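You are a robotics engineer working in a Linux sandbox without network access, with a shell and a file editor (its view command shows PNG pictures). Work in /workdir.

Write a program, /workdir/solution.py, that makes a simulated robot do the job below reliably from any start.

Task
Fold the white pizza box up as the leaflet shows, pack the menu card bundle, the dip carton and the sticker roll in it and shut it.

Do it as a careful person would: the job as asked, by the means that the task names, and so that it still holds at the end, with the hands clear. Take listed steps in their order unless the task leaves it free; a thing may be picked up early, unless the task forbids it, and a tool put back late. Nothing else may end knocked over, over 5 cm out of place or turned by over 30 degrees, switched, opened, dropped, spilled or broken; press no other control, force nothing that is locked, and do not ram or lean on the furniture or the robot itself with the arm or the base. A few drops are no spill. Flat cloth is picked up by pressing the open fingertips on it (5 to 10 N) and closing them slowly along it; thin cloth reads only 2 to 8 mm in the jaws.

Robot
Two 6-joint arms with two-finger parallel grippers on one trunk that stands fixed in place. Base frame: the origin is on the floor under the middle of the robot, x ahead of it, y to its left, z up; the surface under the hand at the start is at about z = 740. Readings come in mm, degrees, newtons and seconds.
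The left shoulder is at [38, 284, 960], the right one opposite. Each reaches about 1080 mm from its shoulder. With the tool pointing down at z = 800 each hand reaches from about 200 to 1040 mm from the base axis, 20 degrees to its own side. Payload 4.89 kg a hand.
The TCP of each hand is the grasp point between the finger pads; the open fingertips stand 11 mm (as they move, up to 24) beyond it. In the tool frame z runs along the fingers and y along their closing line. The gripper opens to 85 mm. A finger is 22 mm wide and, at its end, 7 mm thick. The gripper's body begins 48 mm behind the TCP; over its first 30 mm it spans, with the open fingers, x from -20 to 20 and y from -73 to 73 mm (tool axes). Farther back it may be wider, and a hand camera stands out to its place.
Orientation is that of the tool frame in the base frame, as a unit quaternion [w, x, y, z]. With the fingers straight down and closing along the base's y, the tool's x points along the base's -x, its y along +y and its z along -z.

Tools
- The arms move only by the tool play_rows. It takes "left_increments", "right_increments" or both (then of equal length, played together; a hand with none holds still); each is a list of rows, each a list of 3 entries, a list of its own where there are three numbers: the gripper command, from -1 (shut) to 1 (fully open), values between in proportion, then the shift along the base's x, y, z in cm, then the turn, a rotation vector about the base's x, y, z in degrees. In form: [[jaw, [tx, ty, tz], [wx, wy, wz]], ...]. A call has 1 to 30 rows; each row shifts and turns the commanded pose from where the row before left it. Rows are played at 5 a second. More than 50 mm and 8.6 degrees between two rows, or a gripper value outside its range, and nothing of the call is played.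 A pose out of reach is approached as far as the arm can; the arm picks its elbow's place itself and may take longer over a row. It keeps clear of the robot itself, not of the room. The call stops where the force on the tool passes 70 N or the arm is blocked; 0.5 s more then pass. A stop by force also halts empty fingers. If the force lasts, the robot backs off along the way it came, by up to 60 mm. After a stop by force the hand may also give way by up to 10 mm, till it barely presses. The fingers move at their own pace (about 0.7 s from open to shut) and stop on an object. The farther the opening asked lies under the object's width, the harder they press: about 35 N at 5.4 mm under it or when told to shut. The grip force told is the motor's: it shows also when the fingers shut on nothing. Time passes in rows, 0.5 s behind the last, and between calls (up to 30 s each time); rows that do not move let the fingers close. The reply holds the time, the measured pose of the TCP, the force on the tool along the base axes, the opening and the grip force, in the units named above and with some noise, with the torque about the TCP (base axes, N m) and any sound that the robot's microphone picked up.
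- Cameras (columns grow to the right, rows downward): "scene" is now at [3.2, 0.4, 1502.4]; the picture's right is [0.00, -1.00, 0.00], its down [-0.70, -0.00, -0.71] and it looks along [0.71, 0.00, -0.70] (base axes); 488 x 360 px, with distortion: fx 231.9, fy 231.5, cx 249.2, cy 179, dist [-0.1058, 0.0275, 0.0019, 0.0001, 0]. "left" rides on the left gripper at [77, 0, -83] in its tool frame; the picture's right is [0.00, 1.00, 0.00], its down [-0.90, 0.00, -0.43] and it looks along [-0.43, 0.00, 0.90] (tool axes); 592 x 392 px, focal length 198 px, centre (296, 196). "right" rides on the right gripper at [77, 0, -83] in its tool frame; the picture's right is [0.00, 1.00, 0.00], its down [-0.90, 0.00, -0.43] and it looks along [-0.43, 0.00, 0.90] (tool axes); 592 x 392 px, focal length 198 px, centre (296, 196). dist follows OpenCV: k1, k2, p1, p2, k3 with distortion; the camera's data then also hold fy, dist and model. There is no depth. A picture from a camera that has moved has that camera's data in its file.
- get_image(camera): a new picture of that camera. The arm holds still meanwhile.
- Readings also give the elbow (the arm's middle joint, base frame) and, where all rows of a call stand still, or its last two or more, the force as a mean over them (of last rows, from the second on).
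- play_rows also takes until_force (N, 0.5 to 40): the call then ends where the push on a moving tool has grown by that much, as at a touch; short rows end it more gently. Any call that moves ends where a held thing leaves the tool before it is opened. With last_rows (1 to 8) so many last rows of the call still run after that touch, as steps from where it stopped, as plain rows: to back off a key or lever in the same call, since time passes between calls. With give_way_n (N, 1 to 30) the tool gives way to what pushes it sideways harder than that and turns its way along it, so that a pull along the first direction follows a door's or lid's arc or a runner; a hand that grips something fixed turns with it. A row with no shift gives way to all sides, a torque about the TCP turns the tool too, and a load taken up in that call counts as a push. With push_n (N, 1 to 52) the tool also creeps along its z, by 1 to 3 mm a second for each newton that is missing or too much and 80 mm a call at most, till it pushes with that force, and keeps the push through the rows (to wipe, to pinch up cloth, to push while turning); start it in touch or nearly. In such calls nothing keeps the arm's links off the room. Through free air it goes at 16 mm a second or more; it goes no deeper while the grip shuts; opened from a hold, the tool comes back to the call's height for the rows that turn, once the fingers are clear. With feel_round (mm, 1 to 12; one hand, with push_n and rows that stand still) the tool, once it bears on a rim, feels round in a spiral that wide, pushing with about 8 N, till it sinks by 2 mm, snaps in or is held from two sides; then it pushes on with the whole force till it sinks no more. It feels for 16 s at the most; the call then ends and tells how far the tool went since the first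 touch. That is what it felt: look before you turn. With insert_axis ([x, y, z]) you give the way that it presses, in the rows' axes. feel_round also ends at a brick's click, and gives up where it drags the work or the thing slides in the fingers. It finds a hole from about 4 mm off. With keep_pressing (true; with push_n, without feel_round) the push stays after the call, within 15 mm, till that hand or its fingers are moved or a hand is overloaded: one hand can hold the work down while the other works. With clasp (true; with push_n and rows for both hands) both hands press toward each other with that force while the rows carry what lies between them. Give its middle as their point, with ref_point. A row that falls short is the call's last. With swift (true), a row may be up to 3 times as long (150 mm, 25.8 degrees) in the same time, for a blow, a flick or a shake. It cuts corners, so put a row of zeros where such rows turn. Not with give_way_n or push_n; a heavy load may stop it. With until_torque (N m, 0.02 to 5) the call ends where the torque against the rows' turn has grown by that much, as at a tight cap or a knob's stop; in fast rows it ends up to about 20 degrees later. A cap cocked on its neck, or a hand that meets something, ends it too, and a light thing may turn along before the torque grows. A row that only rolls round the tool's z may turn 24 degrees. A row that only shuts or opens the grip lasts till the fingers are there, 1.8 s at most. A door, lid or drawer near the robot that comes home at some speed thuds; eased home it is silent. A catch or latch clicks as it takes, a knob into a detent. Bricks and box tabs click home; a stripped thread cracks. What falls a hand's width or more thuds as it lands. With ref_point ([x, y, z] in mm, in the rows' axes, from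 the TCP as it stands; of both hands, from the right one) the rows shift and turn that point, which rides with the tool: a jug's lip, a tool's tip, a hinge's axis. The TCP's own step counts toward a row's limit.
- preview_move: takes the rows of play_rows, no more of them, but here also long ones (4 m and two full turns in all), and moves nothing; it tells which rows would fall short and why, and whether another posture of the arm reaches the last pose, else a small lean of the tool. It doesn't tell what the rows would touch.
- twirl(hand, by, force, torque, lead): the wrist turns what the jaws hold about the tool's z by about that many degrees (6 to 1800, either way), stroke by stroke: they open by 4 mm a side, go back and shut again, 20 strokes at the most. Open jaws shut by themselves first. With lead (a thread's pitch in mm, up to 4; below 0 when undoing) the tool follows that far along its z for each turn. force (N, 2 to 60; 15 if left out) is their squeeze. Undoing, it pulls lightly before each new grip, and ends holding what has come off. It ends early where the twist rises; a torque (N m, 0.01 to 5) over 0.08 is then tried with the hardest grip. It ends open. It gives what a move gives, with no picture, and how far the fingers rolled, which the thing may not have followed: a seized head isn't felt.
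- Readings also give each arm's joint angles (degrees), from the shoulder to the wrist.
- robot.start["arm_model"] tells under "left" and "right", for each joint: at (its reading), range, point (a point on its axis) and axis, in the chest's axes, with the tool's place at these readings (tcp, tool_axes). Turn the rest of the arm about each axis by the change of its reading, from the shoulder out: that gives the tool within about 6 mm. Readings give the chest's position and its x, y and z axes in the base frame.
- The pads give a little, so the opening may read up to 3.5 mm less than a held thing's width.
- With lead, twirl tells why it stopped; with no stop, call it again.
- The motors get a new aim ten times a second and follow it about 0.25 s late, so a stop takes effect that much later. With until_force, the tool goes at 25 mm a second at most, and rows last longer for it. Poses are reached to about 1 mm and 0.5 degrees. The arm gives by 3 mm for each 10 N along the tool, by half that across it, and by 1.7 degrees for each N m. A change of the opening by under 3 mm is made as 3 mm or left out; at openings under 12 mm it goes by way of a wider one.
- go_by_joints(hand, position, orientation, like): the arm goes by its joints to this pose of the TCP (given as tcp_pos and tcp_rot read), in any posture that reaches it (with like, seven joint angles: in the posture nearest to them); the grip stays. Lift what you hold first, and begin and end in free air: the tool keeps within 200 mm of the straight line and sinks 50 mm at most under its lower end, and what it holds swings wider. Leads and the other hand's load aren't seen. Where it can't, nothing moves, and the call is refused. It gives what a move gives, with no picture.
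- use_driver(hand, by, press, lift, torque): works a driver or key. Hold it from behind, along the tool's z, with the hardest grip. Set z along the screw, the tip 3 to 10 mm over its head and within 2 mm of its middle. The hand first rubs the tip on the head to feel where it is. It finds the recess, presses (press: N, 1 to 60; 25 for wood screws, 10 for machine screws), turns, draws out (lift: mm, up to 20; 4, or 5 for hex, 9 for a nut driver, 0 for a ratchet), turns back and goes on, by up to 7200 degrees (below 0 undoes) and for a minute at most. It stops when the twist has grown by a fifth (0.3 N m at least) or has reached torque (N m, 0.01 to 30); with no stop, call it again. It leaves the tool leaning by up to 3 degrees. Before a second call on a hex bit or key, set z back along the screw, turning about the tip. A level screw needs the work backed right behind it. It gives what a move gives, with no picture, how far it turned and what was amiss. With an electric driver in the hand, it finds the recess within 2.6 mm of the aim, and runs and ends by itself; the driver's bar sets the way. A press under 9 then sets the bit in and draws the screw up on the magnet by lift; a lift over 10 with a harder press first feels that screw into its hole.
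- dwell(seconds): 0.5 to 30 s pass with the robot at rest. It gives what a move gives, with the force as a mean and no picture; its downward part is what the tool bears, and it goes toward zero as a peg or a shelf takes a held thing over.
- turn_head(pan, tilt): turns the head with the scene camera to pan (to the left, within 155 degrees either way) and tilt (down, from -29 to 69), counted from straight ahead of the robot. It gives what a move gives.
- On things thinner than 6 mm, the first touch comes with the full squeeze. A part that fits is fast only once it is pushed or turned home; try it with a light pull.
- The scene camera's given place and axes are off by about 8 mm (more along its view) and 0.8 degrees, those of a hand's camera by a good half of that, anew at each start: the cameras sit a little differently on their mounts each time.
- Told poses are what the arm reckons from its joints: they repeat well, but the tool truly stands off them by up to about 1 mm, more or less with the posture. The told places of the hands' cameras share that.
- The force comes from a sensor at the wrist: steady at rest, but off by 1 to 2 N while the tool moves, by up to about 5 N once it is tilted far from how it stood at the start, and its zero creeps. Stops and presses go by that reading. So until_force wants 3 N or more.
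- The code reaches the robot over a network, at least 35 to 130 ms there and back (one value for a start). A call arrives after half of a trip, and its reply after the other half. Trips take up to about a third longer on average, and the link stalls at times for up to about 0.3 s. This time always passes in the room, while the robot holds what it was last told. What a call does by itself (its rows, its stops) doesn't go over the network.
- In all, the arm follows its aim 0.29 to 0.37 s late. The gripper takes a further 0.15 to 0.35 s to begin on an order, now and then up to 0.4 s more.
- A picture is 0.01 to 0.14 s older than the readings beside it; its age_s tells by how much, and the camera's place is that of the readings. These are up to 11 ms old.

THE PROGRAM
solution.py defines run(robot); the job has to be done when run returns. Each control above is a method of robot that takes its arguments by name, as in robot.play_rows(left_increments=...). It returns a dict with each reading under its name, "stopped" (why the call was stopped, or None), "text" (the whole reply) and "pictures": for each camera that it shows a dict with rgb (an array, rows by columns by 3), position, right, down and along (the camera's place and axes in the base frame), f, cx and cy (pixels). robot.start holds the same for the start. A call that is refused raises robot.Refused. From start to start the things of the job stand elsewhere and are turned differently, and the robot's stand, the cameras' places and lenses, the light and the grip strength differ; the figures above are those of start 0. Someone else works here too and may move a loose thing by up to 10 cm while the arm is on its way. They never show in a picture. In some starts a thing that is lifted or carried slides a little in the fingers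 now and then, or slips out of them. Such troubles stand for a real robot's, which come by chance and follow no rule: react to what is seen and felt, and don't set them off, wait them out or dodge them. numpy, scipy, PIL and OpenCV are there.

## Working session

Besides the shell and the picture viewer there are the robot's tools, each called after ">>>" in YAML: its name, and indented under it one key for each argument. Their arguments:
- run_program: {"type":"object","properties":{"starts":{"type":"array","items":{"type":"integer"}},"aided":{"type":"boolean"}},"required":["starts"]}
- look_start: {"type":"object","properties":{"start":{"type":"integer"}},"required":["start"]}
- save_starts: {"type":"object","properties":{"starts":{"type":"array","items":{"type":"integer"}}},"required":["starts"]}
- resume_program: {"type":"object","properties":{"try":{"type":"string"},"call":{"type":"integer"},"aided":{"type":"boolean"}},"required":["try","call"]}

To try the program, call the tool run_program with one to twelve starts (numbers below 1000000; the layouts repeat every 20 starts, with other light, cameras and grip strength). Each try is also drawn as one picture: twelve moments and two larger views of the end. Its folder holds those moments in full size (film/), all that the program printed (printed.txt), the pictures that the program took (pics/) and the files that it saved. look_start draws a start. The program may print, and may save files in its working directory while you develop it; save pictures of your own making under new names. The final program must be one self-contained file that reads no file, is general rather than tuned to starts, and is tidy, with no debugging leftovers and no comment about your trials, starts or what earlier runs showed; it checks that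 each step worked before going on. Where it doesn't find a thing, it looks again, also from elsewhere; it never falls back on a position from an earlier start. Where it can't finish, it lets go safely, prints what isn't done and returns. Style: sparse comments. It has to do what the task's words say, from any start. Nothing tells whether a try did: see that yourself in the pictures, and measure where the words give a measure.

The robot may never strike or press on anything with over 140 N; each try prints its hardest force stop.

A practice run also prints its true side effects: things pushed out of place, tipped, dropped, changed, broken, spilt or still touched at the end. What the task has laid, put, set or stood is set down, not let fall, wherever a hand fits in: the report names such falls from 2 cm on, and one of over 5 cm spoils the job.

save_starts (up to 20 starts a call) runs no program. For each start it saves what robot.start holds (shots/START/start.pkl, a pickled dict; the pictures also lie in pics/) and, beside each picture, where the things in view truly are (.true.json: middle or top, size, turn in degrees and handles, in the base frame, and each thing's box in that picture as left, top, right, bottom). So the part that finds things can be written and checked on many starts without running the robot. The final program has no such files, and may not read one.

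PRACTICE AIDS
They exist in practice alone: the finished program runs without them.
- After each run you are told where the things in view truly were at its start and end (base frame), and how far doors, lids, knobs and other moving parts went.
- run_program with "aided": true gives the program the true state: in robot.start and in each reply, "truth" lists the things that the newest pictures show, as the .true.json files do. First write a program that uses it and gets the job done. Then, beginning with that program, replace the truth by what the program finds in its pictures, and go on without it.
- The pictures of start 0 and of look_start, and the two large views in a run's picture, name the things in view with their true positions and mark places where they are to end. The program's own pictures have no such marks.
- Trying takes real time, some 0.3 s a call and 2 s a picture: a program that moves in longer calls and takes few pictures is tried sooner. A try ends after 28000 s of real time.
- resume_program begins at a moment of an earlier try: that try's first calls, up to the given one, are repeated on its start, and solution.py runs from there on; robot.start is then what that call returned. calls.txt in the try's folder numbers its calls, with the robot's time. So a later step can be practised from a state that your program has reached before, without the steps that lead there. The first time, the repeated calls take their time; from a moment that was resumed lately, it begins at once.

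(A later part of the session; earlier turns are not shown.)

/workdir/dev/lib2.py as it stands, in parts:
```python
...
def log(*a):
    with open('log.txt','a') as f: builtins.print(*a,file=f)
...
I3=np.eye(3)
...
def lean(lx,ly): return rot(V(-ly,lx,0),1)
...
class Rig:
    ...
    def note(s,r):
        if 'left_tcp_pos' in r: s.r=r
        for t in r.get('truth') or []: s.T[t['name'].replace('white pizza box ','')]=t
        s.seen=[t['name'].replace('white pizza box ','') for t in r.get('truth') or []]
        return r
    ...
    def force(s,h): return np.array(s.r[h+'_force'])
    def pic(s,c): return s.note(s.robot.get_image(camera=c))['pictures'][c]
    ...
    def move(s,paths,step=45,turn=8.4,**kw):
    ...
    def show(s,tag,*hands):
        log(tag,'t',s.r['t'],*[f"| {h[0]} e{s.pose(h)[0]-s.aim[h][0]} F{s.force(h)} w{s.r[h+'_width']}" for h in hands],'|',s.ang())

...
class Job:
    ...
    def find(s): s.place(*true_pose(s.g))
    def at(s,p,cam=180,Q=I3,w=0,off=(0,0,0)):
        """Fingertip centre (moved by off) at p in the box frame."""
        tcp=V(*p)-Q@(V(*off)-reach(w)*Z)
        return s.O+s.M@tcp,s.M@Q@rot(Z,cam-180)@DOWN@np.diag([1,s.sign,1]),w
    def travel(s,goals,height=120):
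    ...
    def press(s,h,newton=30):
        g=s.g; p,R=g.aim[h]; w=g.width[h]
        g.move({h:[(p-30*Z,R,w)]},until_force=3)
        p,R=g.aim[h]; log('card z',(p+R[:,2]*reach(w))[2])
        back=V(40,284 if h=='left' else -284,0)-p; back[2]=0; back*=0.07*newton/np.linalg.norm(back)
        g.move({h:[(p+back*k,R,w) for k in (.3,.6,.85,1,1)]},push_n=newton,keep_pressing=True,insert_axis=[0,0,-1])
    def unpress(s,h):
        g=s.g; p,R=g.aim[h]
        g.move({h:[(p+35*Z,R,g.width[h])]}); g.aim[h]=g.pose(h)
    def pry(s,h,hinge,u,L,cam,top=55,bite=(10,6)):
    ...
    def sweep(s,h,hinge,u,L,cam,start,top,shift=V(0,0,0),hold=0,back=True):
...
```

>>> resume_program:
  try: "020_start16"
  call: 77
  aided: true

```text
start 16: the program ran to its end; ended at 190 s after 18 calls; force stops 0; side effects: pizza is still touched; picture: runs/021_start16/film.png
truly, at the start (base frame, mm): white pizza box middle [656.0, 1.0, 741.0], turned 2.0 degrees; menu card bundle middle [650.0, 486.0, 749.0], turned 155.0 degrees; white pizza box inside top [656.0, 3.0, 743.0], turned 2.0 degrees; dip carton middle [657.0, -266.0, 752.0], turned 23.0 degrees; sticker roll middle [626.0, -421.0, 751.0], turned 28.0 degrees; white pizza box inner wall middle [663.0, -176.0, 741.0], turned to -0.0 degrees (shut 90.0, open 0.0); white pizza box left lid wing middle [545.0, 232.0, 741.0], turned to 0.0 degrees (shut 90.0, open 0.0); white pizza box left back ear middle [539.0, 115.0, 741.0], turned to 0.0 degrees (shut 90.0, open 0.0); white pizza box lid middle [647.0, 232.0, 741.0], turned to 0.0 degrees (shut 90.0, open 0.0); white pizza box wall top middle [661.0, -147.0, 741.0], turned to -0.0 degrees (shut 90.0, open 0.0); white pizza box back wall middle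 [652.0, 120.0, 741.0], turned to -0.0 degrees (shut 90.0, open 0.0); white pizza box front wall middle [660.0, -117.0, 741.0], turned to -0.0 degrees (shut 90.0, open 0.0); white pizza box lid flap middle [643.0, 341.0, 741.0], turned to 0.0 degrees (shut 90.0, open 0.0); white pizza box left front ear middle [547.0, -120.0, 741.0], turned to -0.0 degrees (shut 90.0, open 0.0); white pizza box right lid wing middle [750.0, 240.0, 741.0], turned to 0.0 degrees (shut 90.0, open 0.0); white pizza box left side middle [543.0, -3.0, 741.0], turned to 0.0 degrees (shut 90.0, open 0.0)
truly, at the end (base frame, mm): white pizza box middle [658.0, 4.0, 741.0], turned 1.0 degrees; menu card bundle middle [650.0, 486.0, 749.0], turned 155.0 degrees; white pizza box inside top [658.0, 6.0, 743.0], turned 1.0 degrees; dip carton middle [633.0, -318.0, 752.0], turned 21.0 degrees; sticker roll middle [626.0, -421.0, 751.0], turned 28.0 degrees; white pizza box back wall middle [655.0, 122.0, 741.0], turned to 0.1 degrees (shut 90.0, open 0.0); white pizza box inner wall middle [661.0, -98.0, 802.0], turned to 71.8 degrees (shut 90.0, open 0.0); white pizza box left back ear middle [598.0, 94.0, 768.0], turned to 84.2 degrees (shut 90.0, open 0.0); white pizza box right back ear middle [715.0, 97.0, 770.0], turned to 82.7 degrees (shut 90.0, open 0.0); white pizza box wall top middle [661.0, -121.0, 787.0], turned to 28.7 degrees (shut 90.0, open 0.0); white pizza box front wall middle [661.0, -104.0, 762.0], turned to 51.8 degrees (shut 90.0, open 0.0); white pizza box left side middle [571.0, 2.0, 768.0], turned to 89.5 degrees (shut 90.0, open 0.0); white pizza box right side middle [746.0, 6.0, 768.0], turned to 86.5 degrees (shut 90.0, open 0.0); white pizza box right front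 ear middle [719.0, -85.0, 770.0], turned to 84.6 degrees (shut 90.0, open 0.0); white pizza box left front ear middle [603.0, -87.0, 768.0], turned to 86.9 degrees (shut 90.0, open 0.0); white pizza box lid middle [652.0, 235.0, 742.0], turned to -0.1 degrees (shut 90.0, open 0.0)
truly, parts that move: white pizza box inner wall turns from 90 (shut) to 0 (open) degrees: -0 at the start, -0 to 122.3 on the way, 71.8 at the end; white pizza box left lid wing turns from 90 (shut) to 0 (open) degrees: 0 at the start, 0 to 0.1 on the way, 0.1 at the end; white pizza box left back ear turns from 90 (shut) to 0 (open) degrees: 0 at the start, -49.8 to 155 on the way, 84.2 at the end; white pizza box lid turns from 90 (shut) to 0 (open) degrees: 0 at the start, -0.1 to 0 on the way, -0.1 at the end; white pizza box wall top turns from 90 (shut) to 0 (open) degrees: -0 at the start, -0 to 58.5 on the way, 28.7 at the end; white pizza box back wall turns from 90 (shut) to 0 (open) degrees: -0 at the start, -0 to 0.1 on the way, 0.1 at the end; white pizza box front wall turns from 90 (shut) to 0 (open) degrees: -0 at the start, -0 to 90.6 on the way, 51.8 at the end; white pizza box lid flap turns from 90 (shut) to 0 (open) degrees: 0 at the start, 0 to 0 on the way, 0 at the end
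```

```bash
cd /workdir && dev/last 'lbe|rbe'
```

```text
/workdir/runs/021_start16
ready t 157.6 | box 658 4 741 1.0 0 fw=52 iw=72 lfe=86 ls=88 rfe=85 rs=86 wt=29
(-95, 78, 20) t 159.0 | r e[-0.1 -0.4 0.3] F[-0.3 -1.2 -0.1] w30.4 | box 658 4 741 1.0 0 fw=52 iw=72 lfe=86 ls=88 rfe=85 rs=86 wt=29
(-72, 74, 20) t 160.1 | r e[-0.2 -0.6 0. ] F[-0.3 -0.3 0.2] w30.4 | box 658 4 741 1.0 0 fw=52 iw=72 lfe=86 ls=88 rfe=85 rs=86 wt=29
(-62, 60, 20) t 161.3 | r e[ 0.1 -2.4 4.4] F[-0.9 -6.5 10.7] w32.3 | box 658 4 741 1.0 0 fw=60 iw=84 lfe=88 ls=90 rfe=90 rs=90 wt=37
(-61, 50, 14) t 162.9 | r e[ 1. -1.2 3.2] F[ 0.2 -2.7 6.3] w34.4 | box 658 4 741 1.0 0 fw=70 iw=83 lfe=88 ls=90 rfe=105 rs=92 wt=37
(-61, 40, 7) t 164.9 | r e[ 1.1 0.7 10.2] F[-0.7 -0.3 21.6] w35.9 | box 658 4 741 1.0 0 fw=70 iw=83 lfe=88 ls=90 rfe=105 rs=92 wt=36
(-61, 30, 0) t 166.9 | r e[1.3 1.9 4.6] F[1.5 4.4 7.2] w68.0 | box 658 4 741 1.0 0 fw=69 iw=88 lfe=88 ls=90 rfe=102 rs=92 wt=32
w20 t 169.1 | r e[0.8 2. 3.8] F[3. 5.6 8.1] w80.4 | box 658 4 741 1.0 0 fw=68 iw=88 lfe=88 ls=90 rfe=89 rs=91 wt=32
w0 t 175.4 | r e[0.8 1.5 3.6] F[3. 4.3 7.4] w81.3 | box 658 4 741 1.0 0 fw=68 iw=88 lfe=88 ls=90 rfe=89 rs=91 wt=32
z24 t 177.1 | r e[0.8 1.7 3.1] F[1. 3.1 6.9] w86.3 | box 658 4 741 1.0 0 fw=67 iw=88 lfe=88 ls=90 rfe=88 rs=90 wt=32
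z20 t 178.1 | r e[0.8 1.5 6.8] F[-1.7 2.1 15.5] w86.7 | box 658 4 741 1.0 0 fw=67 iw=88 lfe=88 ls=90 rfe=88 rs=90 wt=32
z15 t 179.0 | r e[1. 0.1 9.3] F[-1.1 -0.9 19. ] w87.1 | box 658 4 741 1.0 0 fw=67 iw=84 lfe=88 ls=90 rfe=88 rs=90 wt=36
z10 t 180.0 | r e[ 1.3 -1.5 11.9] F[-3. -8.5 26.6] w87.1 | box 658 4 741 1.0 0 fw=66 iw=80 lfe=88 ls=90 rfe=88 rs=90 wt=40
open t 187.4 | r e[ 2. -1.5 12. ] F[ 0.3 -5.7 26.4] w87.6 | box 658 4 741 1.0 0 fw=66 iw=79 lfe=88 ls=90 rfe=88 rs=90 wt=41
STOP stopped in row 2 (right hand): the held thing left the tool; the commanded pose is now the measured one
end t 189.8 | r e[-0.2 -0.1 -0.5] F[ 0.8 -0.4 -0.3] w30.4 | box 658 4 741 1.0 0 fw=52 iw=72 lfe=87 ls=90 rfe=85 rs=86 wt=29
```

```bash
cd /workdir && tail -17 runs/020_start16/calls.txt | tr '\n' ';'; cat > dev/e5.py <<'E'
def run(robot):
    j=Job(robot); g=j.g; g.width[j.F]=30
    j.find(); g.show('ready')
    for w in (20,0):
        g.move({j.F:[j.at((0,-88,30),180,I3,w)]*4}); g.show(f'w{w}',j.F)
    for z in (26,22,17,12,8):
        g.move({j.F:[j.at((0,-88,z),180,I3,0)]}); g.show(f'z{z}',j.F)
    g.move({j.F:[j.at((0,-88,10),180,I3,20)]*4}); g.show('open',j.F)
    g.move({j.F:[j.at((0,-88,100),180,I3,30)]}); g.pic(j.F); g.show('end',j.F)
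E
cat dev/lib2.py dev/e5.py > solution.py
```

```text
61 134.4 s play_rows;62 134.5 s get_image;63 136.0 s play_rows;64 137.2 s play_rows;65 138.3 s play_rows;66 139.3 s play_rows;67 140.4 s play_rows;68 141.6 s play_rows;69 142.5 s play_rows;70 144.5 s play_rows;71 146.1 s play_rows;72 147.6 s play_rows;73 148.7 s play_rows;74 150.9 s play_rows;75 153.5 s play_rows;76 155.9 s play_rows;77 156.0 s get_image;
```

>>> resume_program:
  try: "020_start16"
  call: 68
  aided: true

```text
start 16: the program ran to its end; ended at 155 s after 10 calls; force stops 0; side effects: pizza is still touched; picture: runs/022_start16/film.png
truly, at the start (base frame, mm): white pizza box middle [656.0, 1.0, 741.0], turned 2.0 degrees; menu card bundle middle [650.0, 486.0, 749.0], turned 155.0 degrees; white pizza box inside top [656.0, 3.0, 743.0], turned 2.0 degrees; dip carton middle [657.0, -266.0, 752.0], turned 23.0 degrees; sticker roll middle [626.0, -421.0, 751.0], turned 28.0 degrees; white pizza box inner wall middle [663.0, -176.0, 741.0], turned to -0.0 degrees (shut 90.0, open 0.0); white pizza box left lid wing middle [545.0, 232.0, 741.0], turned to 0.0 degrees (shut 90.0, open 0.0); white pizza box left back ear middle [539.0, 115.0, 741.0], turned to 0.0 degrees (shut 90.0, open 0.0); white pizza box lid middle [647.0, 232.0, 741.0], turned to 0.0 degrees (shut 90.0, open 0.0); white pizza box wall top middle [661.0, -147.0, 741.0], turned to -0.0 degrees (shut 90.0, open 0.0); white pizza box back wall middle [652.0, 120.0, 741.0], turned to -0.0 degrees (shut 90.0, open 0.0); white pizza box front wall middle [660.0, -117.0, 741.0], turned to -0.0 degrees (shut 90.0, open 0.0); white pizza box lid flap middle [643.0, 341.0, 741.0], turned to 0.0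 degrees (shut 90.0, open 0.0); white pizza box left front ear middle [547.0, -120.0, 741.0], turned to -0.0 degrees (shut 90.0, open 0.0); white pizza box right lid wing middle [750.0, 240.0, 741.0], turned to 0.0 degrees (shut 90.0, open 0.0); white pizza box left side middle [543.0, -3.0, 741.0], turned to 0.0 degrees (shut 90.0, open 0.0)
truly, at the end (base frame, mm): white pizza box middle [658.0, 5.0, 741.0], turned 1.0 degrees; menu card bundle middle [650.0, 486.0, 749.0], turned 155.0 degrees; white pizza box inside top [658.0, 6.0, 743.0], turned 1.0 degrees; dip carton middle [633.0, -318.0, 752.0], turned 21.0 degrees; sticker roll middle [626.0, -421.0, 751.0], turned 28.0 degrees; white pizza box inner wall middle [660.0, -97.0, 802.0], turned to 69.5 degrees (shut 90.0, open 0.0); white pizza box back wall middle [655.0, 123.0, 742.0], turned to 0.1 degrees (shut 90.0, open 0.0); white pizza box left back ear middle [597.0, 94.0, 769.0], turned to 84.2 degrees (shut 90.0, open 0.0); white pizza box right back ear middle [715.0, 98.0, 770.0], turned to 82.7 degrees (shut 90.0, open 0.0); white pizza box wall top middle [661.0, -120.0, 787.0], turned to 32.4 degrees (shut 90.0, open 0.0); white pizza box front wall middle [661.0, -103.0, 762.0], turned to 51.8 degrees (shut 90.0, open 0.0); white pizza box left front ear middle [602.0, -87.0, 769.0], turned to 85.7 degrees (shut 90.0, open 0.0); white pizza box right front ear middle [719.0, -85.0, 770.0], turned to 84.6 degrees (shut 90.0, open 0.0); white pizza box right side middle [746.0, 7.0, 768.0], turned to 86.5 degrees (shut 90.0, open 0.0); white pizza box left side middle [570.0, 3.0, 768.0], turned to 87.9 degrees (shut 90.0, open 0.0); white pizza box lid middle [652.0, 236.0, 742.0], turned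 to -0.1 degrees (shut 90.0, open 0.0)
truly, parts that move: white pizza box inner wall turns from 90 (shut) to 0 (open) degrees: -0 at the start, -0 to 120.5 on the way, 69.5 at the end; white pizza box left lid wing turns from 90 (shut) to 0 (open) degrees: 0 at the start, 0 to 0.1 on the way, 0.1 at the end; white pizza box left back ear turns from 90 (shut) to 0 (open) degrees: 0 at the start, -49.8 to 155 on the way, 84.2 at the end; white pizza box lid turns from 90 (shut) to 0 (open) degrees: 0 at the start, -0.1 to 0 on the way, -0.1 at the end; white pizza box wall top turns from 90 (shut) to 0 (open) degrees: -0 at the start, -0 to 61 on the way, 32.4 at the end; white pizza box back wall turns from 90 (shut) to 0 (open) degrees: -0 at the start, -0 to 0.1 on the way, 0.1 at the end; white pizza box front wall turns from 90 (shut) to 0 (open) degrees: -0 at the start, -0 to 90.6 on the way, 51.8 at the end; white pizza box lid flap turns from 90 (shut) to 0 (open) degrees: 0 at the start, 0 to 0 on the way, 0 at the end
```

```bash
cd /workdir && dev/last 'lbe|rbe'
```

```text
/workdir/runs/022_start16
ready t 141.6 | box 658 5 741 1.0 0 fw=90 iw=110 lfe=90 ls=83 rfe=90 rs=83 wt=18
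w20 t 143.1 | r e[1.3 5.3 6.7] F[-0.1 11.8 31.8] w23.5 | box 658 5 741 1.0 0 fw=89 iw=112 lfe=90 ls=84 rfe=90 rs=84 wt=28
w0 t 145.8 | r e[ 1.3 1.5 -0.7] F[ 3.1 4.6 17. ] w15.5 | box 658 5 741 1.0 0 fw=90 iw=116 lfe=90 ls=87 rfe=90 rs=87 wt=48
z26 t 147.4 | r e[ 1.4 -0.9 0. ] F[ 2. -1.3 19.2] w9.2 | box 658 5 741 1.0 0 fw=90 iw=120 lfe=90 ls=88 rfe=90 rs=88 wt=59
z22 t 148.4 | r e[ 1.4 -0.9 3.7] F[-0.5 -3.9 27.1] w9.2 | box 658 5 741 1.0 0 fw=90 iw=120 lfe=90 ls=88 rfe=90 rs=88 wt=60
z17 t 149.3 | r e[ 1.2 -1. 4.1] F[ 0.6 -4.3 27.9] w9.2 | box 658 5 741 1.0 0 fw=90 iw=119 lfe=90 ls=88 rfe=90 rs=88 wt=60
z12 t 150.3 | r e[ 1.3 -0.9 3.6] F[ 0.4 -4.2 28.5] w9.2 | box 658 5 741 1.0 0 fw=90 iw=119 lfe=90 ls=88 rfe=90 rs=88 wt=61
z8 t 151.2 | r e[ 1.5 -1.1 4. ] F[-1.1 -4.4 27.8] w9.2 | box 658 5 741 1.0 0 fw=90 iw=118 lfe=90 ls=88 rfe=90 rs=88 wt=61
open t 152.8 | r e[-1.1 -0.7 -8. ] F[-0.4 -0.6 5. ] w20.4 | box 658 5 741 1.0 0 fw=90 iw=117 lfe=90 ls=88 rfe=90 rs=88 wt=56
end t 154.6 | r e[-0.7 -1.3 -9.5] F[ 0.1 -0.2 0.2] w30.4 | box 658 5 741 1.0 0 fw=52 iw=70 lfe=86 ls=88 rfe=85 rs=86 wt=32
```

```bash
cd /workdir && cat > dev/e5.py <<'E'
def run(robot):
    j=Job(robot); g=j.g; g.width[j.F]=0; g.width[j.L]=0
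    j.find(); g.show('ready')
    g.move({j.F:[j.at((0,-88,26),180,lean(0,7),0)]*2}); g.show('tilt',j.F)
    for z in (20,14,8):
        g.move({j.F:[j.at((0,-88,z),180,lean(0,7),0)]}); g.show(f'z{z}',j.F)
    g.move({j.F:[j.at((0,-88,12),180,I3,16)]*4+[j.at((x,-88,12),180,I3,16) for x in (15,30,45)]+[j.at((45,-88,12),180,I3,11)]*4}); g.show('moved',j.F)
    j.unpress(j.L); g.show('free',j.F)
    j.travel({j.L:j.at((-55,-88,70),180,lean(-30,15),0,11*X)},80)
    for z in (60,57,54,51,48,45,42):
        g.move({j.L:[j.at((-55,-88,z),180,lean(-30,15),0,-11*X)]}); g.show(f'z{z}',j.L)
    g.move({j.L:[j.at((-55,-88,80),180,lean(-30,15),0,-11*X),j.at((-55,60,120),180,lean(-30,15),0,-11*X)]}); g.show('off',j.F)
    g.move({j.F:[j.at((45,-88,12),180,I3,30)]*4+[j.at((45,-88,100),180,I3,30)]}); g.pic(j.F); g.show('end',j.F)
E
cat dev/lib2.py dev/e5.py > solution.py
```

```text
(no output)
```

>>> resume_program:
  try: "020_start16"
  call: 75
  aided: true

```text
start 16: the program ran to its end; ended at 178 s after 17 calls; force stops 0; side effects: pizza front is still touched; pizza inner is still touched; picture: runs/023_start16/film.png
truly, at the start (base frame, mm): white pizza box middle [656.0, 1.0, 741.0], turned 2.0 degrees; menu card bundle middle [650.0, 486.0, 749.0], turned 155.0 degrees; white pizza box inside top [656.0, 3.0, 743.0], turned 2.0 degrees; dip carton middle [657.0, -266.0, 752.0], turned 23.0 degrees; sticker roll middle [626.0, -421.0, 751.0], turned 28.0 degrees; white pizza box inner wall middle [663.0, -176.0, 741.0], turned to -0.0 degrees (shut 90.0, open 0.0); white pizza box left lid wing middle [545.0, 232.0, 741.0], turned to 0.0 degrees (shut 90.0, open 0.0); white pizza box left back ear middle [539.0, 115.0, 741.0],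 turned to 0.0 degrees (shut 90.0, open 0.0); white pizza box lid middle [647.0, 232.0, 741.0], turned to 0.0 degrees (shut 90.0, open 0.0); white pizza box wall top middle [661.0, -147.0, 741.0], turned to -0.0 degrees (shut 90.0, open 0.0); white pizza box back wall middle [652.0, 120.0, 741.0], turned to -0.0 degrees (shut 90.0, open 0.0); white pizza box front wall middle [660.0, -117.0, 741.0], turned to -0.0 degrees (shut 90.0, open 0.0); white pizza box lid flap middle [643.0, 341.0, 741.0], turned to 0.0 degrees (shut 90.0, open 0.0); white pizza box left front ear middle [547.0, -120.0, 741.0], turned to -0.0 degrees (shut 90.0, open 0.0); white pizza box right lid wing middle [750.0, 240.0, 741.0], turned to 0.0 degrees (shut 90.0, open 0.0); white pizza box left side middle [543.0, -3.0, 741.0], turned to 0.0 degrees (shut 90.0, open 0.0)
truly, at the end (base frame, mm): white pizza box middle [661.0, -9.0, 802.0], turned 2.0 degrees; menu card bundle middle [650.0, 486.0, 749.0], turned 155.0 degrees; white pizza box inside top [661.0, -7.0, 803.0], turned 2.0 degrees; dip carton middle [633.0, -318.0, 752.0], turned 21.0 degrees; sticker roll middle [626.0, -421.0, 751.0], turned 28.0 degrees; white pizza box right front ear middle [716.0, -89.0, 852.0], turned to 89.4 degrees (shut 90.0, open 0.0); white pizza box inner wall middle [657.0, -76.0, 850.0], turned to 99.0 degrees (shut 90.0, open 0.0); white pizza box wall top middle [655.0, -89.0, 872.0], turned to 49.7 degrees (shut 90.0, open 0.0); white pizza box front wall middle [659.0, -96.0, 844.0], turned to 87.5 degrees (shut 90.0, open 0.0); white pizza box left back ear middle [599.0, 83.0, 804.0], turned to 84.0 degrees (shut 90.0, open 0.0); white pizza box right side middle [744.0, -1.0, 839.0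], turned to 88.3 degrees (shut 90.0, open 0.0); white pizza box left front ear middle [601.0, -93.0, 836.0], turned to 89.4 degrees (shut 90.0, open 0.0); white pizza box left side middle [571.0, -8.0, 816.0], turned to 88.3 degrees (shut 90.0, open 0.0); white pizza box back wall middle [660.0, 107.0, 781.0], turned to 1.7 degrees (shut 90.0, open 0.0); white pizza box right back ear middle [714.0, 88.0, 819.0], turned to 82.6 degrees (shut 90.0, open 0.0); white pizza box lid middle [658.0, 219.0, 766.0], turned to 1.9 degrees (shut 90.0, open 0.0)
truly, parts that move: white pizza box inner wall turns from 90 (shut) to 0 (open) degrees: -0 at the start, -0 to 122.3 on the way, 99 at the end; white pizza box left lid wing turns from 90 (shut) to 0 (open) degrees: 0 at the start, 0 to 0.1 on the way, 0.1 at the end; white pizza box left back ear turns from 90 (shut) to 0 (open) degrees: 0 at the start, 0 to 84.2 on the way, 84 at the end; white pizza box lid turns from 90 (shut) to 0 (open) degrees: 0 at the start, 0 to 1.9 on the way, 1.9 at the end; white pizza box wall top turns from 90 (shut) to 0 (open) degrees: -0 at the start, -0 to 69.9 on the way, 49.7 at the end; white pizza box back wall turns from 90 (shut) to 0 (open) degrees: -0 at the start, -0.6 to 1.7 on the way, 1.7 at the end; white pizza box front wall turns from 90 (shut) to 0 (open) degrees: -0 at the start, -0 to 90.5 on the way, 87.5 at the end; white pizza box lid flap turns from 90 (shut) to 0 (open) degrees: 0 at the start, 0 to 0 on the way, 0 at the end
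```

```bash
cd /workdir && dev/last 'lbe|rbe'
```

```text
/workdir/runs/023_start16
ready t 153.5 | box 658 4 741 1.0 0 fw=90 iw=121 lfe=90 ls=88 rfe=90 rs=88 wt=58
tilt t 154.7 | r e[ 0.4 -1.6 -1.1] F[ 4.3 -7.4 -1.9] w10.7 | box 658 4 744 1.0 1 bw=1 fw=90 iw=120 lfe=90 ls=88 rfe=90 rs=88 wt=60
z20 t 155.6 | r e[ 0.4 -2.3 0.2] F[ 0.7 -11.6 3. ] w12.0 | box 658 4 741 1.0 0 fw=90 iw=120 lfe=90 ls=88 rfe=90 rs=88 wt=60
z14 t 156.6 | r e[ 0.4 -2.2 6. ] F[ -2.2 -12.2 14.5] w12.4 | box 658 4 741 1.0 0 fw=90 iw=120 lfe=90 ls=88 rfe=90 rs=88 wt=60
z8 t 157.5 | r e[ 0.7 -2.4 10.4] F[ -4.5 -13.1 25.3] w12.8 | box 658 5 741 1.0 0 fw=90 iw=119 lfe=90 ls=88 rfe=90 rs=88 wt=60
moved t 161.3 | r e[-0.7 0.6 -0.8] F[ 0. -0.3 -0.2] w12.4 | box 658 4 741 1.0 0 fw=90 iw=121 lfe=90 ls=88 rfe=90 rs=88 wt=54
free t 162.2 | r e[-0.1 0.5 -0.9] F[0. 0.1 0.5] w12.4 | box 658 4 741 1.0 0 fw=90 iw=120 lfe=90 ls=88 rfe=90 rs=88 wt=55
z60 t 165.7 | l e[0.3 0.1 0.6] F[-0.1 1.1 -0.3]  658 4 741 1.0 0 fw=90 iw=120 lfe=90 ls=88 rfe=90 rs=88 wt=56
z57 t 166.7 | l e[ 0.2 -0.3 1.7] F[-0.3 1.4 2.8]  658 4 742 1.0 0 fw=90 iw=120 lfe=90 ls=88 rfe=90 rs=88 wt=56
z54 t 167.6 | l e[ 0.1 -0.3 4.5] F[-1. 1.9 6.9]  658 4 742 1.0 0 fw=90 iw=120 lfe=90 ls=88 rfe=90 rs=88 wt=56
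z51 t 168.6 | l e[ 0.1 -0.3 7.3] F[-1.7 2.8 12.8]  658 4 742 1.0 0 fw=90 iw=119 lfe=90 ls=88 rfe=90 rs=88 wt=56
z48 t 169.5 | l e[ 0.1 -0.3 9.9] F[-2.6 3.6 17.8]  658 4 742 2.0 0 fw=90 iw=114 lfe=90 ls=88 rfe=90 rs=88 wt=62
z45 t 170.5 | l e[ 0.1 -0.4 11.9] F[-2.9 4.2 22.1]  658 4 742 2.0 0 fw=90 iw=107 lfe=90 ls=88 rfe=90 rs=88 wt=70
z42 t 171.4 | l e[-0. -0.5 14.8] F[-4.1 5. 28.1]  658 4 742 2.0 0 fw=90 iw=107 lfe=90 ls=88 rfe=90 rs=88 wt=70
off t 173.2 | r e[-0.3 0.6 -1. ] F[-0.2 -0.7 0.7] w11.5 | box 658 5 742 2.0 0 fw=90 iw=111 lfe=90 ls=88 rfe=90 rs=88 wt=66
end t 177.5 | r e[-0.8 0.7 -0.2] F[ 0.1 -0.2 -0.7] w30.9 | box 661 -9 802 2.0 13 bw=2 fw=88 iw=99 lfe=89 ls=88 lid=2 rfe=89 rs=88 wt=50
```

```bash
cd /workdir && tail -6 runs/023_start16/calls.txt | tr '\n' ';'; cat > dev/e5.py <<'E'
def run(robot):
    j=Job(robot); g=j.g; g.width[j.F]=11; g.width[j.L]=0
    j.find(); g.show('ready',j.L)
    g.move({j.F:[(*g.aim[j.F],0)]*4}); g.show('shut',j.F,j.L)
    p,R=g.aim[j.L]
    for z in (2,4):
        g.move({j.L:[(p-z*Z,R,0)]}); g.show(f'z{z}',j.L)
    g.move({j.L:[j.at((-55,-88,80),180,lean(-30,15),0,-11*X),j.at((-55,60,120),180,lean(-30,15),0,-11*X)]}); g.show('off',j.F)
    g.move({j.F:[(*g.aim[j.F],25)]*8}); g.show('open',j.F)
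    g.move({j.F:[j.at((45,-88,100),180,I3,25)]}); g.pic(j.F); g.show('end',j.F)
E
cat dev/lib2.py dev/e5.py > solution.py
```

```text
87 169.5 s play_rows;88 170.5 s play_rows;89 171.4 s play_rows;90 173.2 s play_rows;91 177.5 s play_rows;92 177.6 s get_image;
```

>>> resume_program:
  try: "023_start16"
  call: 88
  aided: true

```text
start 16: the program ran to its end; ended at 181 s after 7 calls; force stops 0; side effects: none; picture: runs/024_start16/film.png
truly, at the start (base frame, mm): white pizza box middle [656.0, 1.0, 741.0], turned 2.0 degrees; menu card bundle middle [650.0, 486.0, 749.0], turned 155.0 degrees; white pizza box inside top [656.0, 3.0, 743.0], turned 2.0 degrees; dip carton middle [657.0, -266.0, 752.0], turned 23.0 degrees; sticker roll middle [626.0, -421.0, 751.0], turned 28.0 degrees; white pizza box inner wall middle [663.0, -176.0, 741.0], turned to -0.0 degrees (shut 90.0, open 0.0); white pizza box left lid wing middle [545.0, 232.0, 741.0], turned to 0.0 degrees (shut 90.0, open 0.0); white pizza box left back ear middle [539.0, 115.0, 741.0], turned to 0.0 degrees (shut 90.0, open 0.0); white pizza box lid middle [647.0, 232.0, 741.0], turned to 0.0 degrees (shut 90.0, open 0.0); white pizza box wall top middle [661.0, -147.0, 741.0], turned to -0.0 degrees (shut 90.0, open 0.0); white pizza box back wall middle [652.0, 120.0, 741.0], turned to -0.0 degrees (shut 90.0, open 0.0); white pizza box front wall middle [660.0, -117.0, 741.0], turned to -0.0 degrees (shut 90.0, open 0.0); white pizza box lid flap middle [643.0, 341.0, 741.0], turned to 0.0 degrees (shut 90.0, open 0.0); white pizza box left front ear middle [547.0, -120.0, 741.0], turned to -0.0 degrees (shut 90.0, open 0.0); white pizza box right lid wing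 middle [750.0, 240.0, 741.0], turned to 0.0 degrees (shut 90.0, open 0.0); white pizza box left side middle [543.0, -3.0, 741.0], turned to 0.0 degrees (shut 90.0, open 0.0)
truly, at the end (base frame, mm): white pizza box middle [658.0, 6.0, 742.0], turned 2.0 degrees; menu card bundle middle [650.0, 486.0, 749.0], turned 155.0 degrees; white pizza box inside top [658.0, 7.0, 743.0], turned 2.0 degrees; dip carton middle [633.0, -318.0, 752.0], turned 21.0 degrees; sticker roll middle [626.0, -421.0, 751.0], turned 28.0 degrees; white pizza box wall top middle [660.0, -83.0, 796.0], turned to 71.2 degrees (shut 90.0, open 0.0); white pizza box inner wall middle [660.0, -79.0, 771.0], turned to 107.6 degrees (shut 90.0, open 0.0); white pizza box front wall middle [660.0, -86.0, 768.0], turned to 89.8 degrees (shut 90.0, open 0.0); white pizza box left back ear middle [597.0, 95.0, 769.0], turned to 84.2 degrees (shut 90.0, open 0.0); white pizza box left side middle [571.0, 3.0, 768.0], turned to 88.5 degrees (shut 90.0, open 0.0); white pizza box right side middle [745.0, 8.0, 768.0], turned to 88.5 degrees (shut 90.0, open 0.0); white pizza box left front ear middle [603.0, -84.0, 769.0], turned to 89.6 degrees (shut 90.0, open 0.0); white pizza box back wall middle [654.0, 124.0, 741.0], turned to -0.0 degrees (shut 90.0, open 0.0); white pizza box right back ear middle [713.0, 99.0, 769.0], turned to 82.7 degrees (shut 90.0, open 0.0); white pizza box lid middle [651.0, 237.0, 741.0], turned to 0.0 degrees (shut 90.0, open 0.0); white pizza box left lid wing middle [548.0, 237.0, 742.0], turned to 0.1 degrees (shut 90.0, open 0.0)
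truly, parts that move: white pizza box inner wall turns from 90 (shut) to 0 (open) degrees: -0 at the start, -0 to 120.9 on the way, 107.6 at the end; white pizza box left lid wing turns from 90 (shut) to 0 (open) degrees: 0 at the start, 0 to 0.1 on the way, 0.1 at the end; white pizza box left back ear turns from 90 (shut) to 0 (open) degrees: 0 at the start, 0 to 84.2 on the way, 84.2 at the end; white pizza box lid turns from 90 (shut) to 0 (open) degrees: 0 at the start, 0 to 0.2 on the way, 0 at the end; white pizza box wall top turns from 90 (shut) to 0 (open) degrees: -0 at the start, -0 to 73.9 on the way, 71.2 at the end; white pizza box back wall turns from 90 (shut) to 0 (open) degrees: -0 at the start, -0.5 to 1.4 on the way, -0 at the end; white pizza box front wall turns from 90 (shut) to 0 (open) degrees: -0 at the start, -0 to 90.5 on the way, 89.8 at the end; white pizza box lid flap turns from 90 (shut) to 0 (open) degrees: 0 at the start, 0 to 0 on the way, 0 at the end
```

```bash
cd /workdir && dev/last 'lbe|rbe'
```

```text
/workdir/runs/024_start16
ready t 170.5 | l e[0. 0. 0.] F[-2.9 4.2 22.1]  658 4 742 2.0 0 fw=90 iw=107 lfe=90 ls=88 rs=88 wt=70
shut t 172.4 | r e[ 0. -0.2 -0.1] F[ 2.4 -3.1 0.1] w9.7 | l e[ 0. 0.5 -0.3] F[-2.9 5.6 22.1]  657 5 742 2.0 0 fw=90 iw=108 lfe=90 ls=88 rs=88 wt=73
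z2 t 173.4 | l e[0. 0.3 1.6] F[-4.3 6.8 24.9]  657 5 742 2.0 0 fw=90 iw=107 lfe=90 ls=88 rs=88 wt=73
z4 t 174.3 | l e[0.2 0.4 3.3] F[-4.2 5.5 28.1]  657 5 742 2.0 0 fw=90 iw=106 lfe=90 ls=88 rs=88 wt=74
off t 176.1 | r e[-0.2 1.1 0. ] F[ 0.6 -0.6 0.2] w9.7 | box 658 6 742 2.0 0 fw=90 iw=106 lfe=90 ls=88 rs=88 wt=74
open t 179.8 | r e[-1.4 0.5 -0.2] F[ 0.6 -0.2 0.1] w25.6 | box 658 6 742 2.0 0 fw=90 iw=108 lfe=90 ls=88 rs=88 wt=71
end t 180.9 | r e[-1.1 0.7 0.2] F[ 0.3 -0.6 -0.9] w25.6 | box 658 6 742 2.0 0 fw=90 iw=108 lfe=90 ls=88 rs=88 wt=71
```

```bash
cd /workdir && cat > dev/e5.py <<'E'
def run(robot):
    j=Job(robot); g=j.g; g.width[j.L]=0
    j.find(); g.show('ready',j.L)
    j.travel({j.F:j.at((0,-88,70),270)},80)
    for z in (56,52,49,46,43,40,38):
        g.move({j.F:[j.at((0,-88,z),270)]}); g.show(f'z{z}',j.F)
        if g.force(j.F)[2]>52: break
    log(g.r['text'])
    g.note(robot.dwell(seconds=5)); g.show('held',j.F)
    g.move({j.F:[j.at((0,-88,70),270),j.at((0,-40,70),90+90)]}); g.pic(j.F); g.show('end',j.F)
    g.move({j.F:[j.at((0,-20,20),90)]}); g.pic(j.F)
E
cat dev/lib2.py dev/e5.py > solution.py; tail -1 runs/024_start16/calls.txt
```

```text
95 181.0 s get_image
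```

>>> resume_program:
  try: "024_start16"
  call: 95
  aided: true

```text
start 16: the program ran to its end; ended at 203 s after 13 calls; force stops 0; side effects: none; picture: runs/025_start16/film.png
truly, at the start (base frame, mm): white pizza box middle [656.0, 1.0, 741.0], turned 2.0 degrees; menu card bundle middle [650.0, 486.0, 749.0], turned 155.0 degrees; white pizza box inside top [656.0, 3.0, 743.0], turned 2.0 degrees; dip carton middle [657.0, -266.0, 752.0], turned 23.0 degrees; sticker roll middle [626.0, -421.0, 751.0], turned 28.0 degrees; white pizza box inner wall middle [663.0, -176.0, 741.0], turned to -0.0 degrees (shut 90.0, open 0.0); white pizza box left lid wing middle [545.0, 232.0, 741.0], turned to 0.0 degrees (shut 90.0, open 0.0); white pizza box left back ear middle [539.0, 115.0, 741.0], turned to 0.0 degrees (shut 90.0, open 0.0); white pizza box lid middle [647.0, 232.0, 741.0], turned to 0.0 degrees (shut 90.0, open 0.0); white pizza box wall top middle [661.0, -147.0, 741.0], turned to -0.0 degrees (shut 90.0, open 0.0); white pizza box back wall middle [652.0, 120.0, 741.0], turned to -0.0 degrees (shut 90.0, open 0.0); white pizza box front wall middle [660.0, -117.0, 741.0], turned to -0.0 degrees (shut 90.0, open 0.0); white pizza box lid flap middle [643.0, 341.0, 741.0], turned to 0.0 degrees (shut 90.0, open 0.0); white pizza box left front ear middle [547.0, -120.0, 741.0], turned to -0.0 degrees (shut 90.0, open 0.0); white pizza box right lid wing middle [750.0, 240.0, 741.0], turned to 0.0 degrees (shut 90.0, open 0.0); white pizza box left side middle [543.0, -3.0, 741.0], turned to 0.0 degrees (shut 90.0, open 0.0)
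truly, at the end (base frame, mm): white pizza box middle [658.0, 6.0, 742.0], turned 2.0 degrees; menu card bundle middle [650.0, 486.0, 749.0], turned 155.0 degrees; white pizza box inside top [658.0, 7.0, 743.0], turned 2.0 degrees; dip carton middle [633.0, -318.0, 752.0], turned 21.0 degrees; sticker roll middle [626.0, -421.0, 751.0], turned 28.0 degrees; white pizza box inner wall middle [660.0, -79.0, 769.0], turned to 91.2 degrees (shut 90.0, open 0.0); white pizza box wall top middle [660.0, -83.0, 795.0], turned to 88.1 degrees (shut 90.0, open 0.0); white pizza box front wall middle [661.0, -86.0, 768.0], turned to 89.5 degrees (shut 90.0, open 0.0); white pizza box right side middle [745.0, 8.0, 768.0], turned to 89.2 degrees (shut 90.0, open 0.0); white pizza box left side middle [571.0, 3.0, 768.0], turned to 89.2 degrees (shut 90.0, open 0.0); white pizza box left front ear middle [603.0, -84.0, 768.0], turned to 89.6 degrees (shut 90.0, open 0.0); white pizza box left back ear middle [598.0, 95.0, 768.0], turned to 84.2 degrees (shut 90.0, open 0.0); white pizza box right back ear middle [713.0, 99.0, 768.0], turned to 82.7 degrees (shut 90.0, open 0.0); white pizza box back wall middle [654.0, 124.0, 742.0], turned to -0.0 degrees (shut 90.0, open 0.0); white pizza box lid middle [651.0, 237.0, 741.0], turned to 0.0 degrees (shut 90.0, open 0.0); white pizza box left lid wing middle [548.0, 237.0, 742.0], turned to 0.1 degrees (shut 90.0, open 0.0)
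truly, parts that move: white pizza box inner wall turns from 90 (shut) to 0 (open) degrees: -0 at the start, -0 to 107.6 on the way, 91.2 at the end; white pizza box left lid wing turns from 90 (shut) to 0 (open) degrees: 0 at the start, 0 to 0.1 on the way, 0.1 at the end; white pizza box left back ear turns from 90 (shut) to 0 (open) degrees: 0 at the start, 0 to 84.2 on the way, 84.2 at the end; white pizza box lid turns from 90 (shut) to 0 (open) degrees: 0 at the start, 0 to 0.2 on the way, 0 at the end; white pizza box wall top turns from 90 (shut) to 0 (open) degrees: -0 at the start, -0 to 89.5 on the way, 88.1 at the end; white pizza box back wall turns from 90 (shut) to 0 (open) degrees: -0 at the start, -0.5 to -0 on the way, -0 at the end; white pizza box front wall turns from 90 (shut) to 0 (open) degrees: -0 at the start, -0 to 90.5 on the way, 89.5 at the end; white pizza box lid flap turns from 90 (shut) to 0 (open) degrees: 0 at the start, 0 to 0 on the way, 0 at the end
```

```bash
cd /workdir && dev/last 'lbe|rbe' | grep -v -e '^left' -e '^right' -e '^chest' -e '^head'; ls runs/025*/pics | tail -4
```

```text
/workdir/runs/025_start16
ready t 181.0 | l e[0. 0. 0.] F[ 0.1 0.8 -0.5]  658 6 742 2.0 0 fw=90 iw=108 lfe=90 ls=88 rs=88 wt=71
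z56 t 185.1 | r e[-0. -0. 0.9] F[ 0.4 -0.3 2.9]  658 6 741 2.0 0 fw=90 iw=108 lfe=90 ls=88 rs=88 wt=71
z52 t 186.1 | r e[-0. 0.1 4.4] F[-1.8 -1.1 10.8]  658 6 741 2.0 0 fw=90 iw=106 lfe=90 ls=88 rs=88 wt=73
 >> ['heard: click, click']
z49 t 187.0 | r e[-0.1 0.5 6.7] F[-2.6 -0.3 15.3]  658 6 741 2.0 0 fw=90 iw=99 lfe=90 ls=89 rs=89 wt=80
z46 t 188.0 | r e[-0.1 0.5 9.6] F[-4.8 -0.1 22.2]  658 6 741 2.0 0 fw=90 iw=99 lfe=90 ls=89 rs=89 wt=80
z43 t 188.9 | r e[-0.1 0.8 11.8] F[-5.7 0. 27.4]  658 6 741 2.0 0 fw=90 iw=96 lfe=90 ls=89 rs=89 wt=85
z40 t 189.9 | r e[-0.1 1. 14.6] F[-7.2 -1. 32.3]  658 6 741 2.0 0 fw=90 iw=94 lfe=90 ls=89 rs=89 wt=87
z38 t 190.9 | r e[-0.1 1.1 16.4] F[-8.1 -1.8 36.6]  658 6 741 2.0 0 fw=90 iw=92 lfe=90 ls=89 rs=89 wt=89
t: 190.9
held t 196.4 | r e[ 0.1 1.2 16.3] F[-7.8 -1.1 36.7]  658 6 741 2.0 0 fw=90 iw=91 lfe=90 ls=89 rs=89 wt=90
end t 199.6 | r e[ 0.1 0.3 -0.3] F[ 0.2 -0.2 0.4]  658 6 742 2.0 0 fw=90 iw=91 lfe=90 ls=89 rs=89 wt=88
137_right.json
137_right.png
140_right.json
140_right.png
```

```bash
cd /workdir
tail -1 runs/025_start16/calls.txt
cat > dev/e6.py <<'E'
def run(robot):
    j=Job(robot); g=j.g; g.width[j.L]=0
    j.travel({j.L:j.at((-100,330,150),180),j.F:j.at((0,-20,150),180)}); g.pic(j.L)
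    for side in (-1,1):
        j.travel({j.F:j.at((-side*45,220,15),180,lean(0,-25))})
        j.press(j.F,40); g.pic(j.L); j.find()
        j.pry(j.L,(side*82,220),side*X,44,180)
        j.sweep(j.L,(side*82,230),side*X,44,180,22,176,45*Y,hold=5)
        j.travel({j.L:j.at((0,350,120),180)})
        j.unpress(j.F)
    j.travel({j.F:j.at((0,200,15),180,lean(0,-25))})
    j.press(j.F,40); g.pic(j.L); j.find()
    j.pry(j.L,(0,317.7),Y,44,90)
    j.sweep(j.L,(0,317.7),Y,44,90,22,176,hold=5)
    j.travel({j.L:j.at((0,350,120),90)})
    j.unpress(j.F)
    j.travel({j.F:j.at((0,-20,15),180,lean(0,-25))})
    j.press(j.F,30); g.pic(j.L); j.find(); g.show('ready')
    j.pry(j.L,(0,91.5),Y,227.7,90,top=60,bite=(4,4))
    g.pic(j.L); g.pic('scene'); g.show('end')
E
cat dev/lib2.py dev/e6.py > solution.py
```

```text
108 202.7 s get_image
```

>>> resume_program:
  try: "025_start16"
  call: 108
  aided: true

```text
start 16: the program ran to its end; ended at 309 s after 55 calls; force stops 0; side effects: pizza roll is still touched; picture: runs/026_start16/film.png
truly, at the start (base frame, mm): white pizza box middle [656.0, 1.0, 741.0], turned 2.0 degrees; menu card bundle middle [650.0, 486.0, 749.0], turned 155.0 degrees; white pizza box inside top [656.0, 3.0, 743.0], turned 2.0 degrees; dip carton middle [657.0, -266.0, 752.0], turned 23.0 degrees; sticker roll middle [626.0, -421.0, 751.0], turned 28.0 degrees; white pizza box inner wall middle [663.0, -176.0, 741.0], turned to -0.0 degrees (shut 90.0, open 0.0); white pizza box left lid wing middle [545.0, 232.0, 741.0], turned to 0.0 degrees (shut 90.0, open 0.0); white pizza box left back ear middle [539.0, 115.0, 741.0], turned to 0.0 degrees (shut 90.0, open 0.0); white pizza box lid middle [647.0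, 232.0, 741.0], turned to 0.0 degrees (shut 90.0, open 0.0); white pizza box wall top middle [661.0, -147.0, 741.0], turned to -0.0 degrees (shut 90.0, open 0.0); white pizza box back wall middle [652.0, 120.0, 741.0], turned to -0.0 degrees (shut 90.0, open 0.0); white pizza box front wall middle [660.0, -117.0, 741.0], turned to -0.0 degrees (shut 90.0, open 0.0); white pizza box lid flap middle [643.0, 341.0, 741.0], turned to 0.0 degrees (shut 90.0, open 0.0); white pizza box left front ear middle [547.0, -120.0, 741.0], turned to -0.0 degrees (shut 90.0, open 0.0); white pizza box right lid wing middle [750.0, 240.0, 741.0], turned to 0.0 degrees (shut 90.0, open 0.0); white pizza box left side middle [543.0, -3.0, 741.0], turned to 0.0 degrees (shut 90.0, open 0.0)
truly, at the end (base frame, mm): white pizza box middle [660.0, 1.0, 741.0], turned 2.0 degrees; menu card bundle middle [650.0, 486.0, 749.0], turned 155.0 degrees; white pizza box inside top [660.0, 3.0, 743.0], turned 2.0 degrees; dip carton middle [633.0, -318.0, 752.0], turned 21.0 degrees; sticker roll middle [626.0, -421.0, 751.0], turned 28.0 degrees; white pizza box inner wall middle [663.0, -84.0, 768.0], turned to 85.3 degrees (shut 90.0, open 0.0); white pizza box wall top middle [663.0, -87.0, 794.0], turned to 95.0 degrees (shut 90.0, open 0.0); white pizza box front wall middle [663.0, -90.0, 768.0], turned to 89.5 degrees (shut 90.0, open 0.0); white pizza box left front ear middle [606.0, -89.0, 768.0], turned to 89.6 degrees (shut 90.0, open 0.0); white pizza box left side middle [574.0, -1.0, 768.0], turned to 89.8 degrees (shut 90.0, open 0.0); white pizza box right side middle [747.0, 4.0, 768.0], turned to 89.8 degrees (shut 90.0, open 0.0); white pizza box lid flap middle [651.0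, 312.0, 779.0], turned to 100.4 degrees (shut 90.0, open 0.0); white pizza box left back ear middle [600.0, 91.0, 768.0], turned to 84.1 degrees (shut 90.0, open 0.0); white pizza box right back ear middle [715.0, 95.0, 768.0], turned to 82.7 degrees (shut 90.0, open 0.0); white pizza box back wall middle [657.0, 120.0, 742.0], turned to 1.5 degrees (shut 90.0, open 0.0); white pizza box lid middle [653.0, 232.0, 751.0], turned to 3.6 degrees (shut 90.0, open 0.0)
truly, parts that move: white pizza box inner wall turns from 90 (shut) to 0 (open) degrees: -0 at the start, -0 to 107.6 on the way, 85.3 at the end; white pizza box left lid wing turns from 90 (shut) to 0 (open) degrees: 0 at the start, 0 to 171.1 on the way, 100.4 at the end; white pizza box left back ear turns from 90 (shut) to 0 (open) degrees: 0 at the start, 0 to 84.2 on the way, 84.1 at the end; white pizza box lid turns from 90 (shut) to 0 (open) degrees: 0 at the start, 0 to 3.6 on the way, 3.6 at the end; white pizza box wall top turns from 90 (shut) to 0 (open) degrees: -0 at the start, -0 to 95 on the way, 95 at the end; white pizza box back wall turns from 90 (shut) to 0 (open) degrees: -0 at the start, -0.1 to 1.5 on the way, 1.5 at the end; white pizza box front wall turns from 90 (shut) to 0 (open) degrees: -0 at the start, -0 to 90.5 on the way, 89.5 at the end; white pizza box lid flap turns from 90 (shut) to 0 (open) degrees: 0 at the start, 0 to 171.4 on the way, 100.4 at the end
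```

```bash
cd /workdir && dev/last 'lbe|rbe|lfe|rfe|fw|wt|iw|ls|rs'
```

```text
/workdir/runs/026_start16
bite t 218.1 | l e[-7.9 -0.4 1. ] F[-22.9 0.1 10.2]  661 6 742 2.0 0
pried t 220.1 | l e[-4.5 -0.4 1.3] F[-14.4 0.5 7.9]  661 6 742 2.0 0 llw=46
let t 221.2 | l e[ 0.1 0.1 -0.4] F[ 0.1 0. -0.4]  661 6 742 2.0 0 llw=19
top t 225.8 | l e[ 1.3 -1.4 1.7] F[ 0.3 -1.9 4.6]  661 6 742 2.0 0 llw=170
held t 231.4 | l e[ 1.3 -1.3 1.3] F[ 0.5 -1.6 4. ]  661 6 742 2.0 0 llw=171
off t 233.1 | l e[-0.1 -0.4 -0.7] F[ 0.3 0.3 -0.2]  661 6 742 2.0 0 llw=100
bite t 247.3 | l e[8.2 1.1 3. ] F[25.8 1.7 0.1]  659 5 742 2.0 0 llw=100 rlw=2
pried t 249.2 | l e[3.3 0.7 3.3] F[11.1 0.9 5.9]  659 5 742 2.0 0 llw=100 rlw=50
let t 250.4 | l e[-0.9 0.1 -0.4] F[-0.1 0.1 -0.1]  659 5 742 2.0 0 llw=100 rlw=21
top t 255.0 | l e[-0.5 0. 1.5] F[-1.5 -1.5 4.9]  659 5 742 2.0 0 llw=100 rlw=171
held t 260.5 | l e[-0.5 0.1 1.1] F[-1.2 -1.3 4.1]  659 5 742 2.0 0 llw=100 rlw=172
off t 262.3 | l e[-0.8 -0. -0.1] F[-0.1 0.1 0. ]  659 5 742 2.0 0 llw=100 rlw=101
bite t 277.8 | l e[-0.7 7.9 1.2] F[-0.4 22.8 2. ]  660 3 742 2.0 0 llw=100 rlw=101
pried t 279.8 | l e[-0.3 3. 2.9] F[-1.7 10.4 7. ]  660 2 742 2.0 0 llw=100 lf=49 rlw=101
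let t 280.9 | l e[-1.1 0.4 0.1] F[ 0.2 -0.3 -0.3]  660 2 742 2.0 0 llw=100 lf=20 rlw=101
top t 285.5 | l e[-0.4 -0.6 1.6] F[ 0.9 -0.7 3.2]  660 2 742 2.0 0 llw=100 lf=171 rlw=101
held t 291.1 | l e[-0.4 -0.6 1.3] F[ 1.1 -0.5 2.7]  660 2 742 2.0 0 llw=100 lf=171 rlw=101
off t 292.6 | l e[-1.5 0.4 -0.6] F[0. 0. 0.1]  660 2 742 2.0 0 llw=100 lf=101 rlw=101
ready t 300.9 | box 660 2 742 2.0 0 llw=100 lf=101 rlw=101
bite t 305.5 | l e[0.4 2.7 1. ] F[-1.7 8.3 2.4]  660 2 742 2.0 0 llw=100 lf=101 rlw=101
pried t 307.5 | l e[ 0.5 0.3 -0.5] F[-0.1 0.6 -0.5]  660 1 742 2.0 0 bw=2 llw=100 lid=4 lf=100 rlw=101
let t 309.0 | l e[ 1. -0.6 -0. ] F[0.2 0.3 0.2]  660 1 741 2.0 0 bw=2 llw=100 lid=4 lf=100 rlw=101
end t 309.0 | box 660 1 741 2.0 0 bw=2 llw=100 lid=4 lf=100 rlw=101
```

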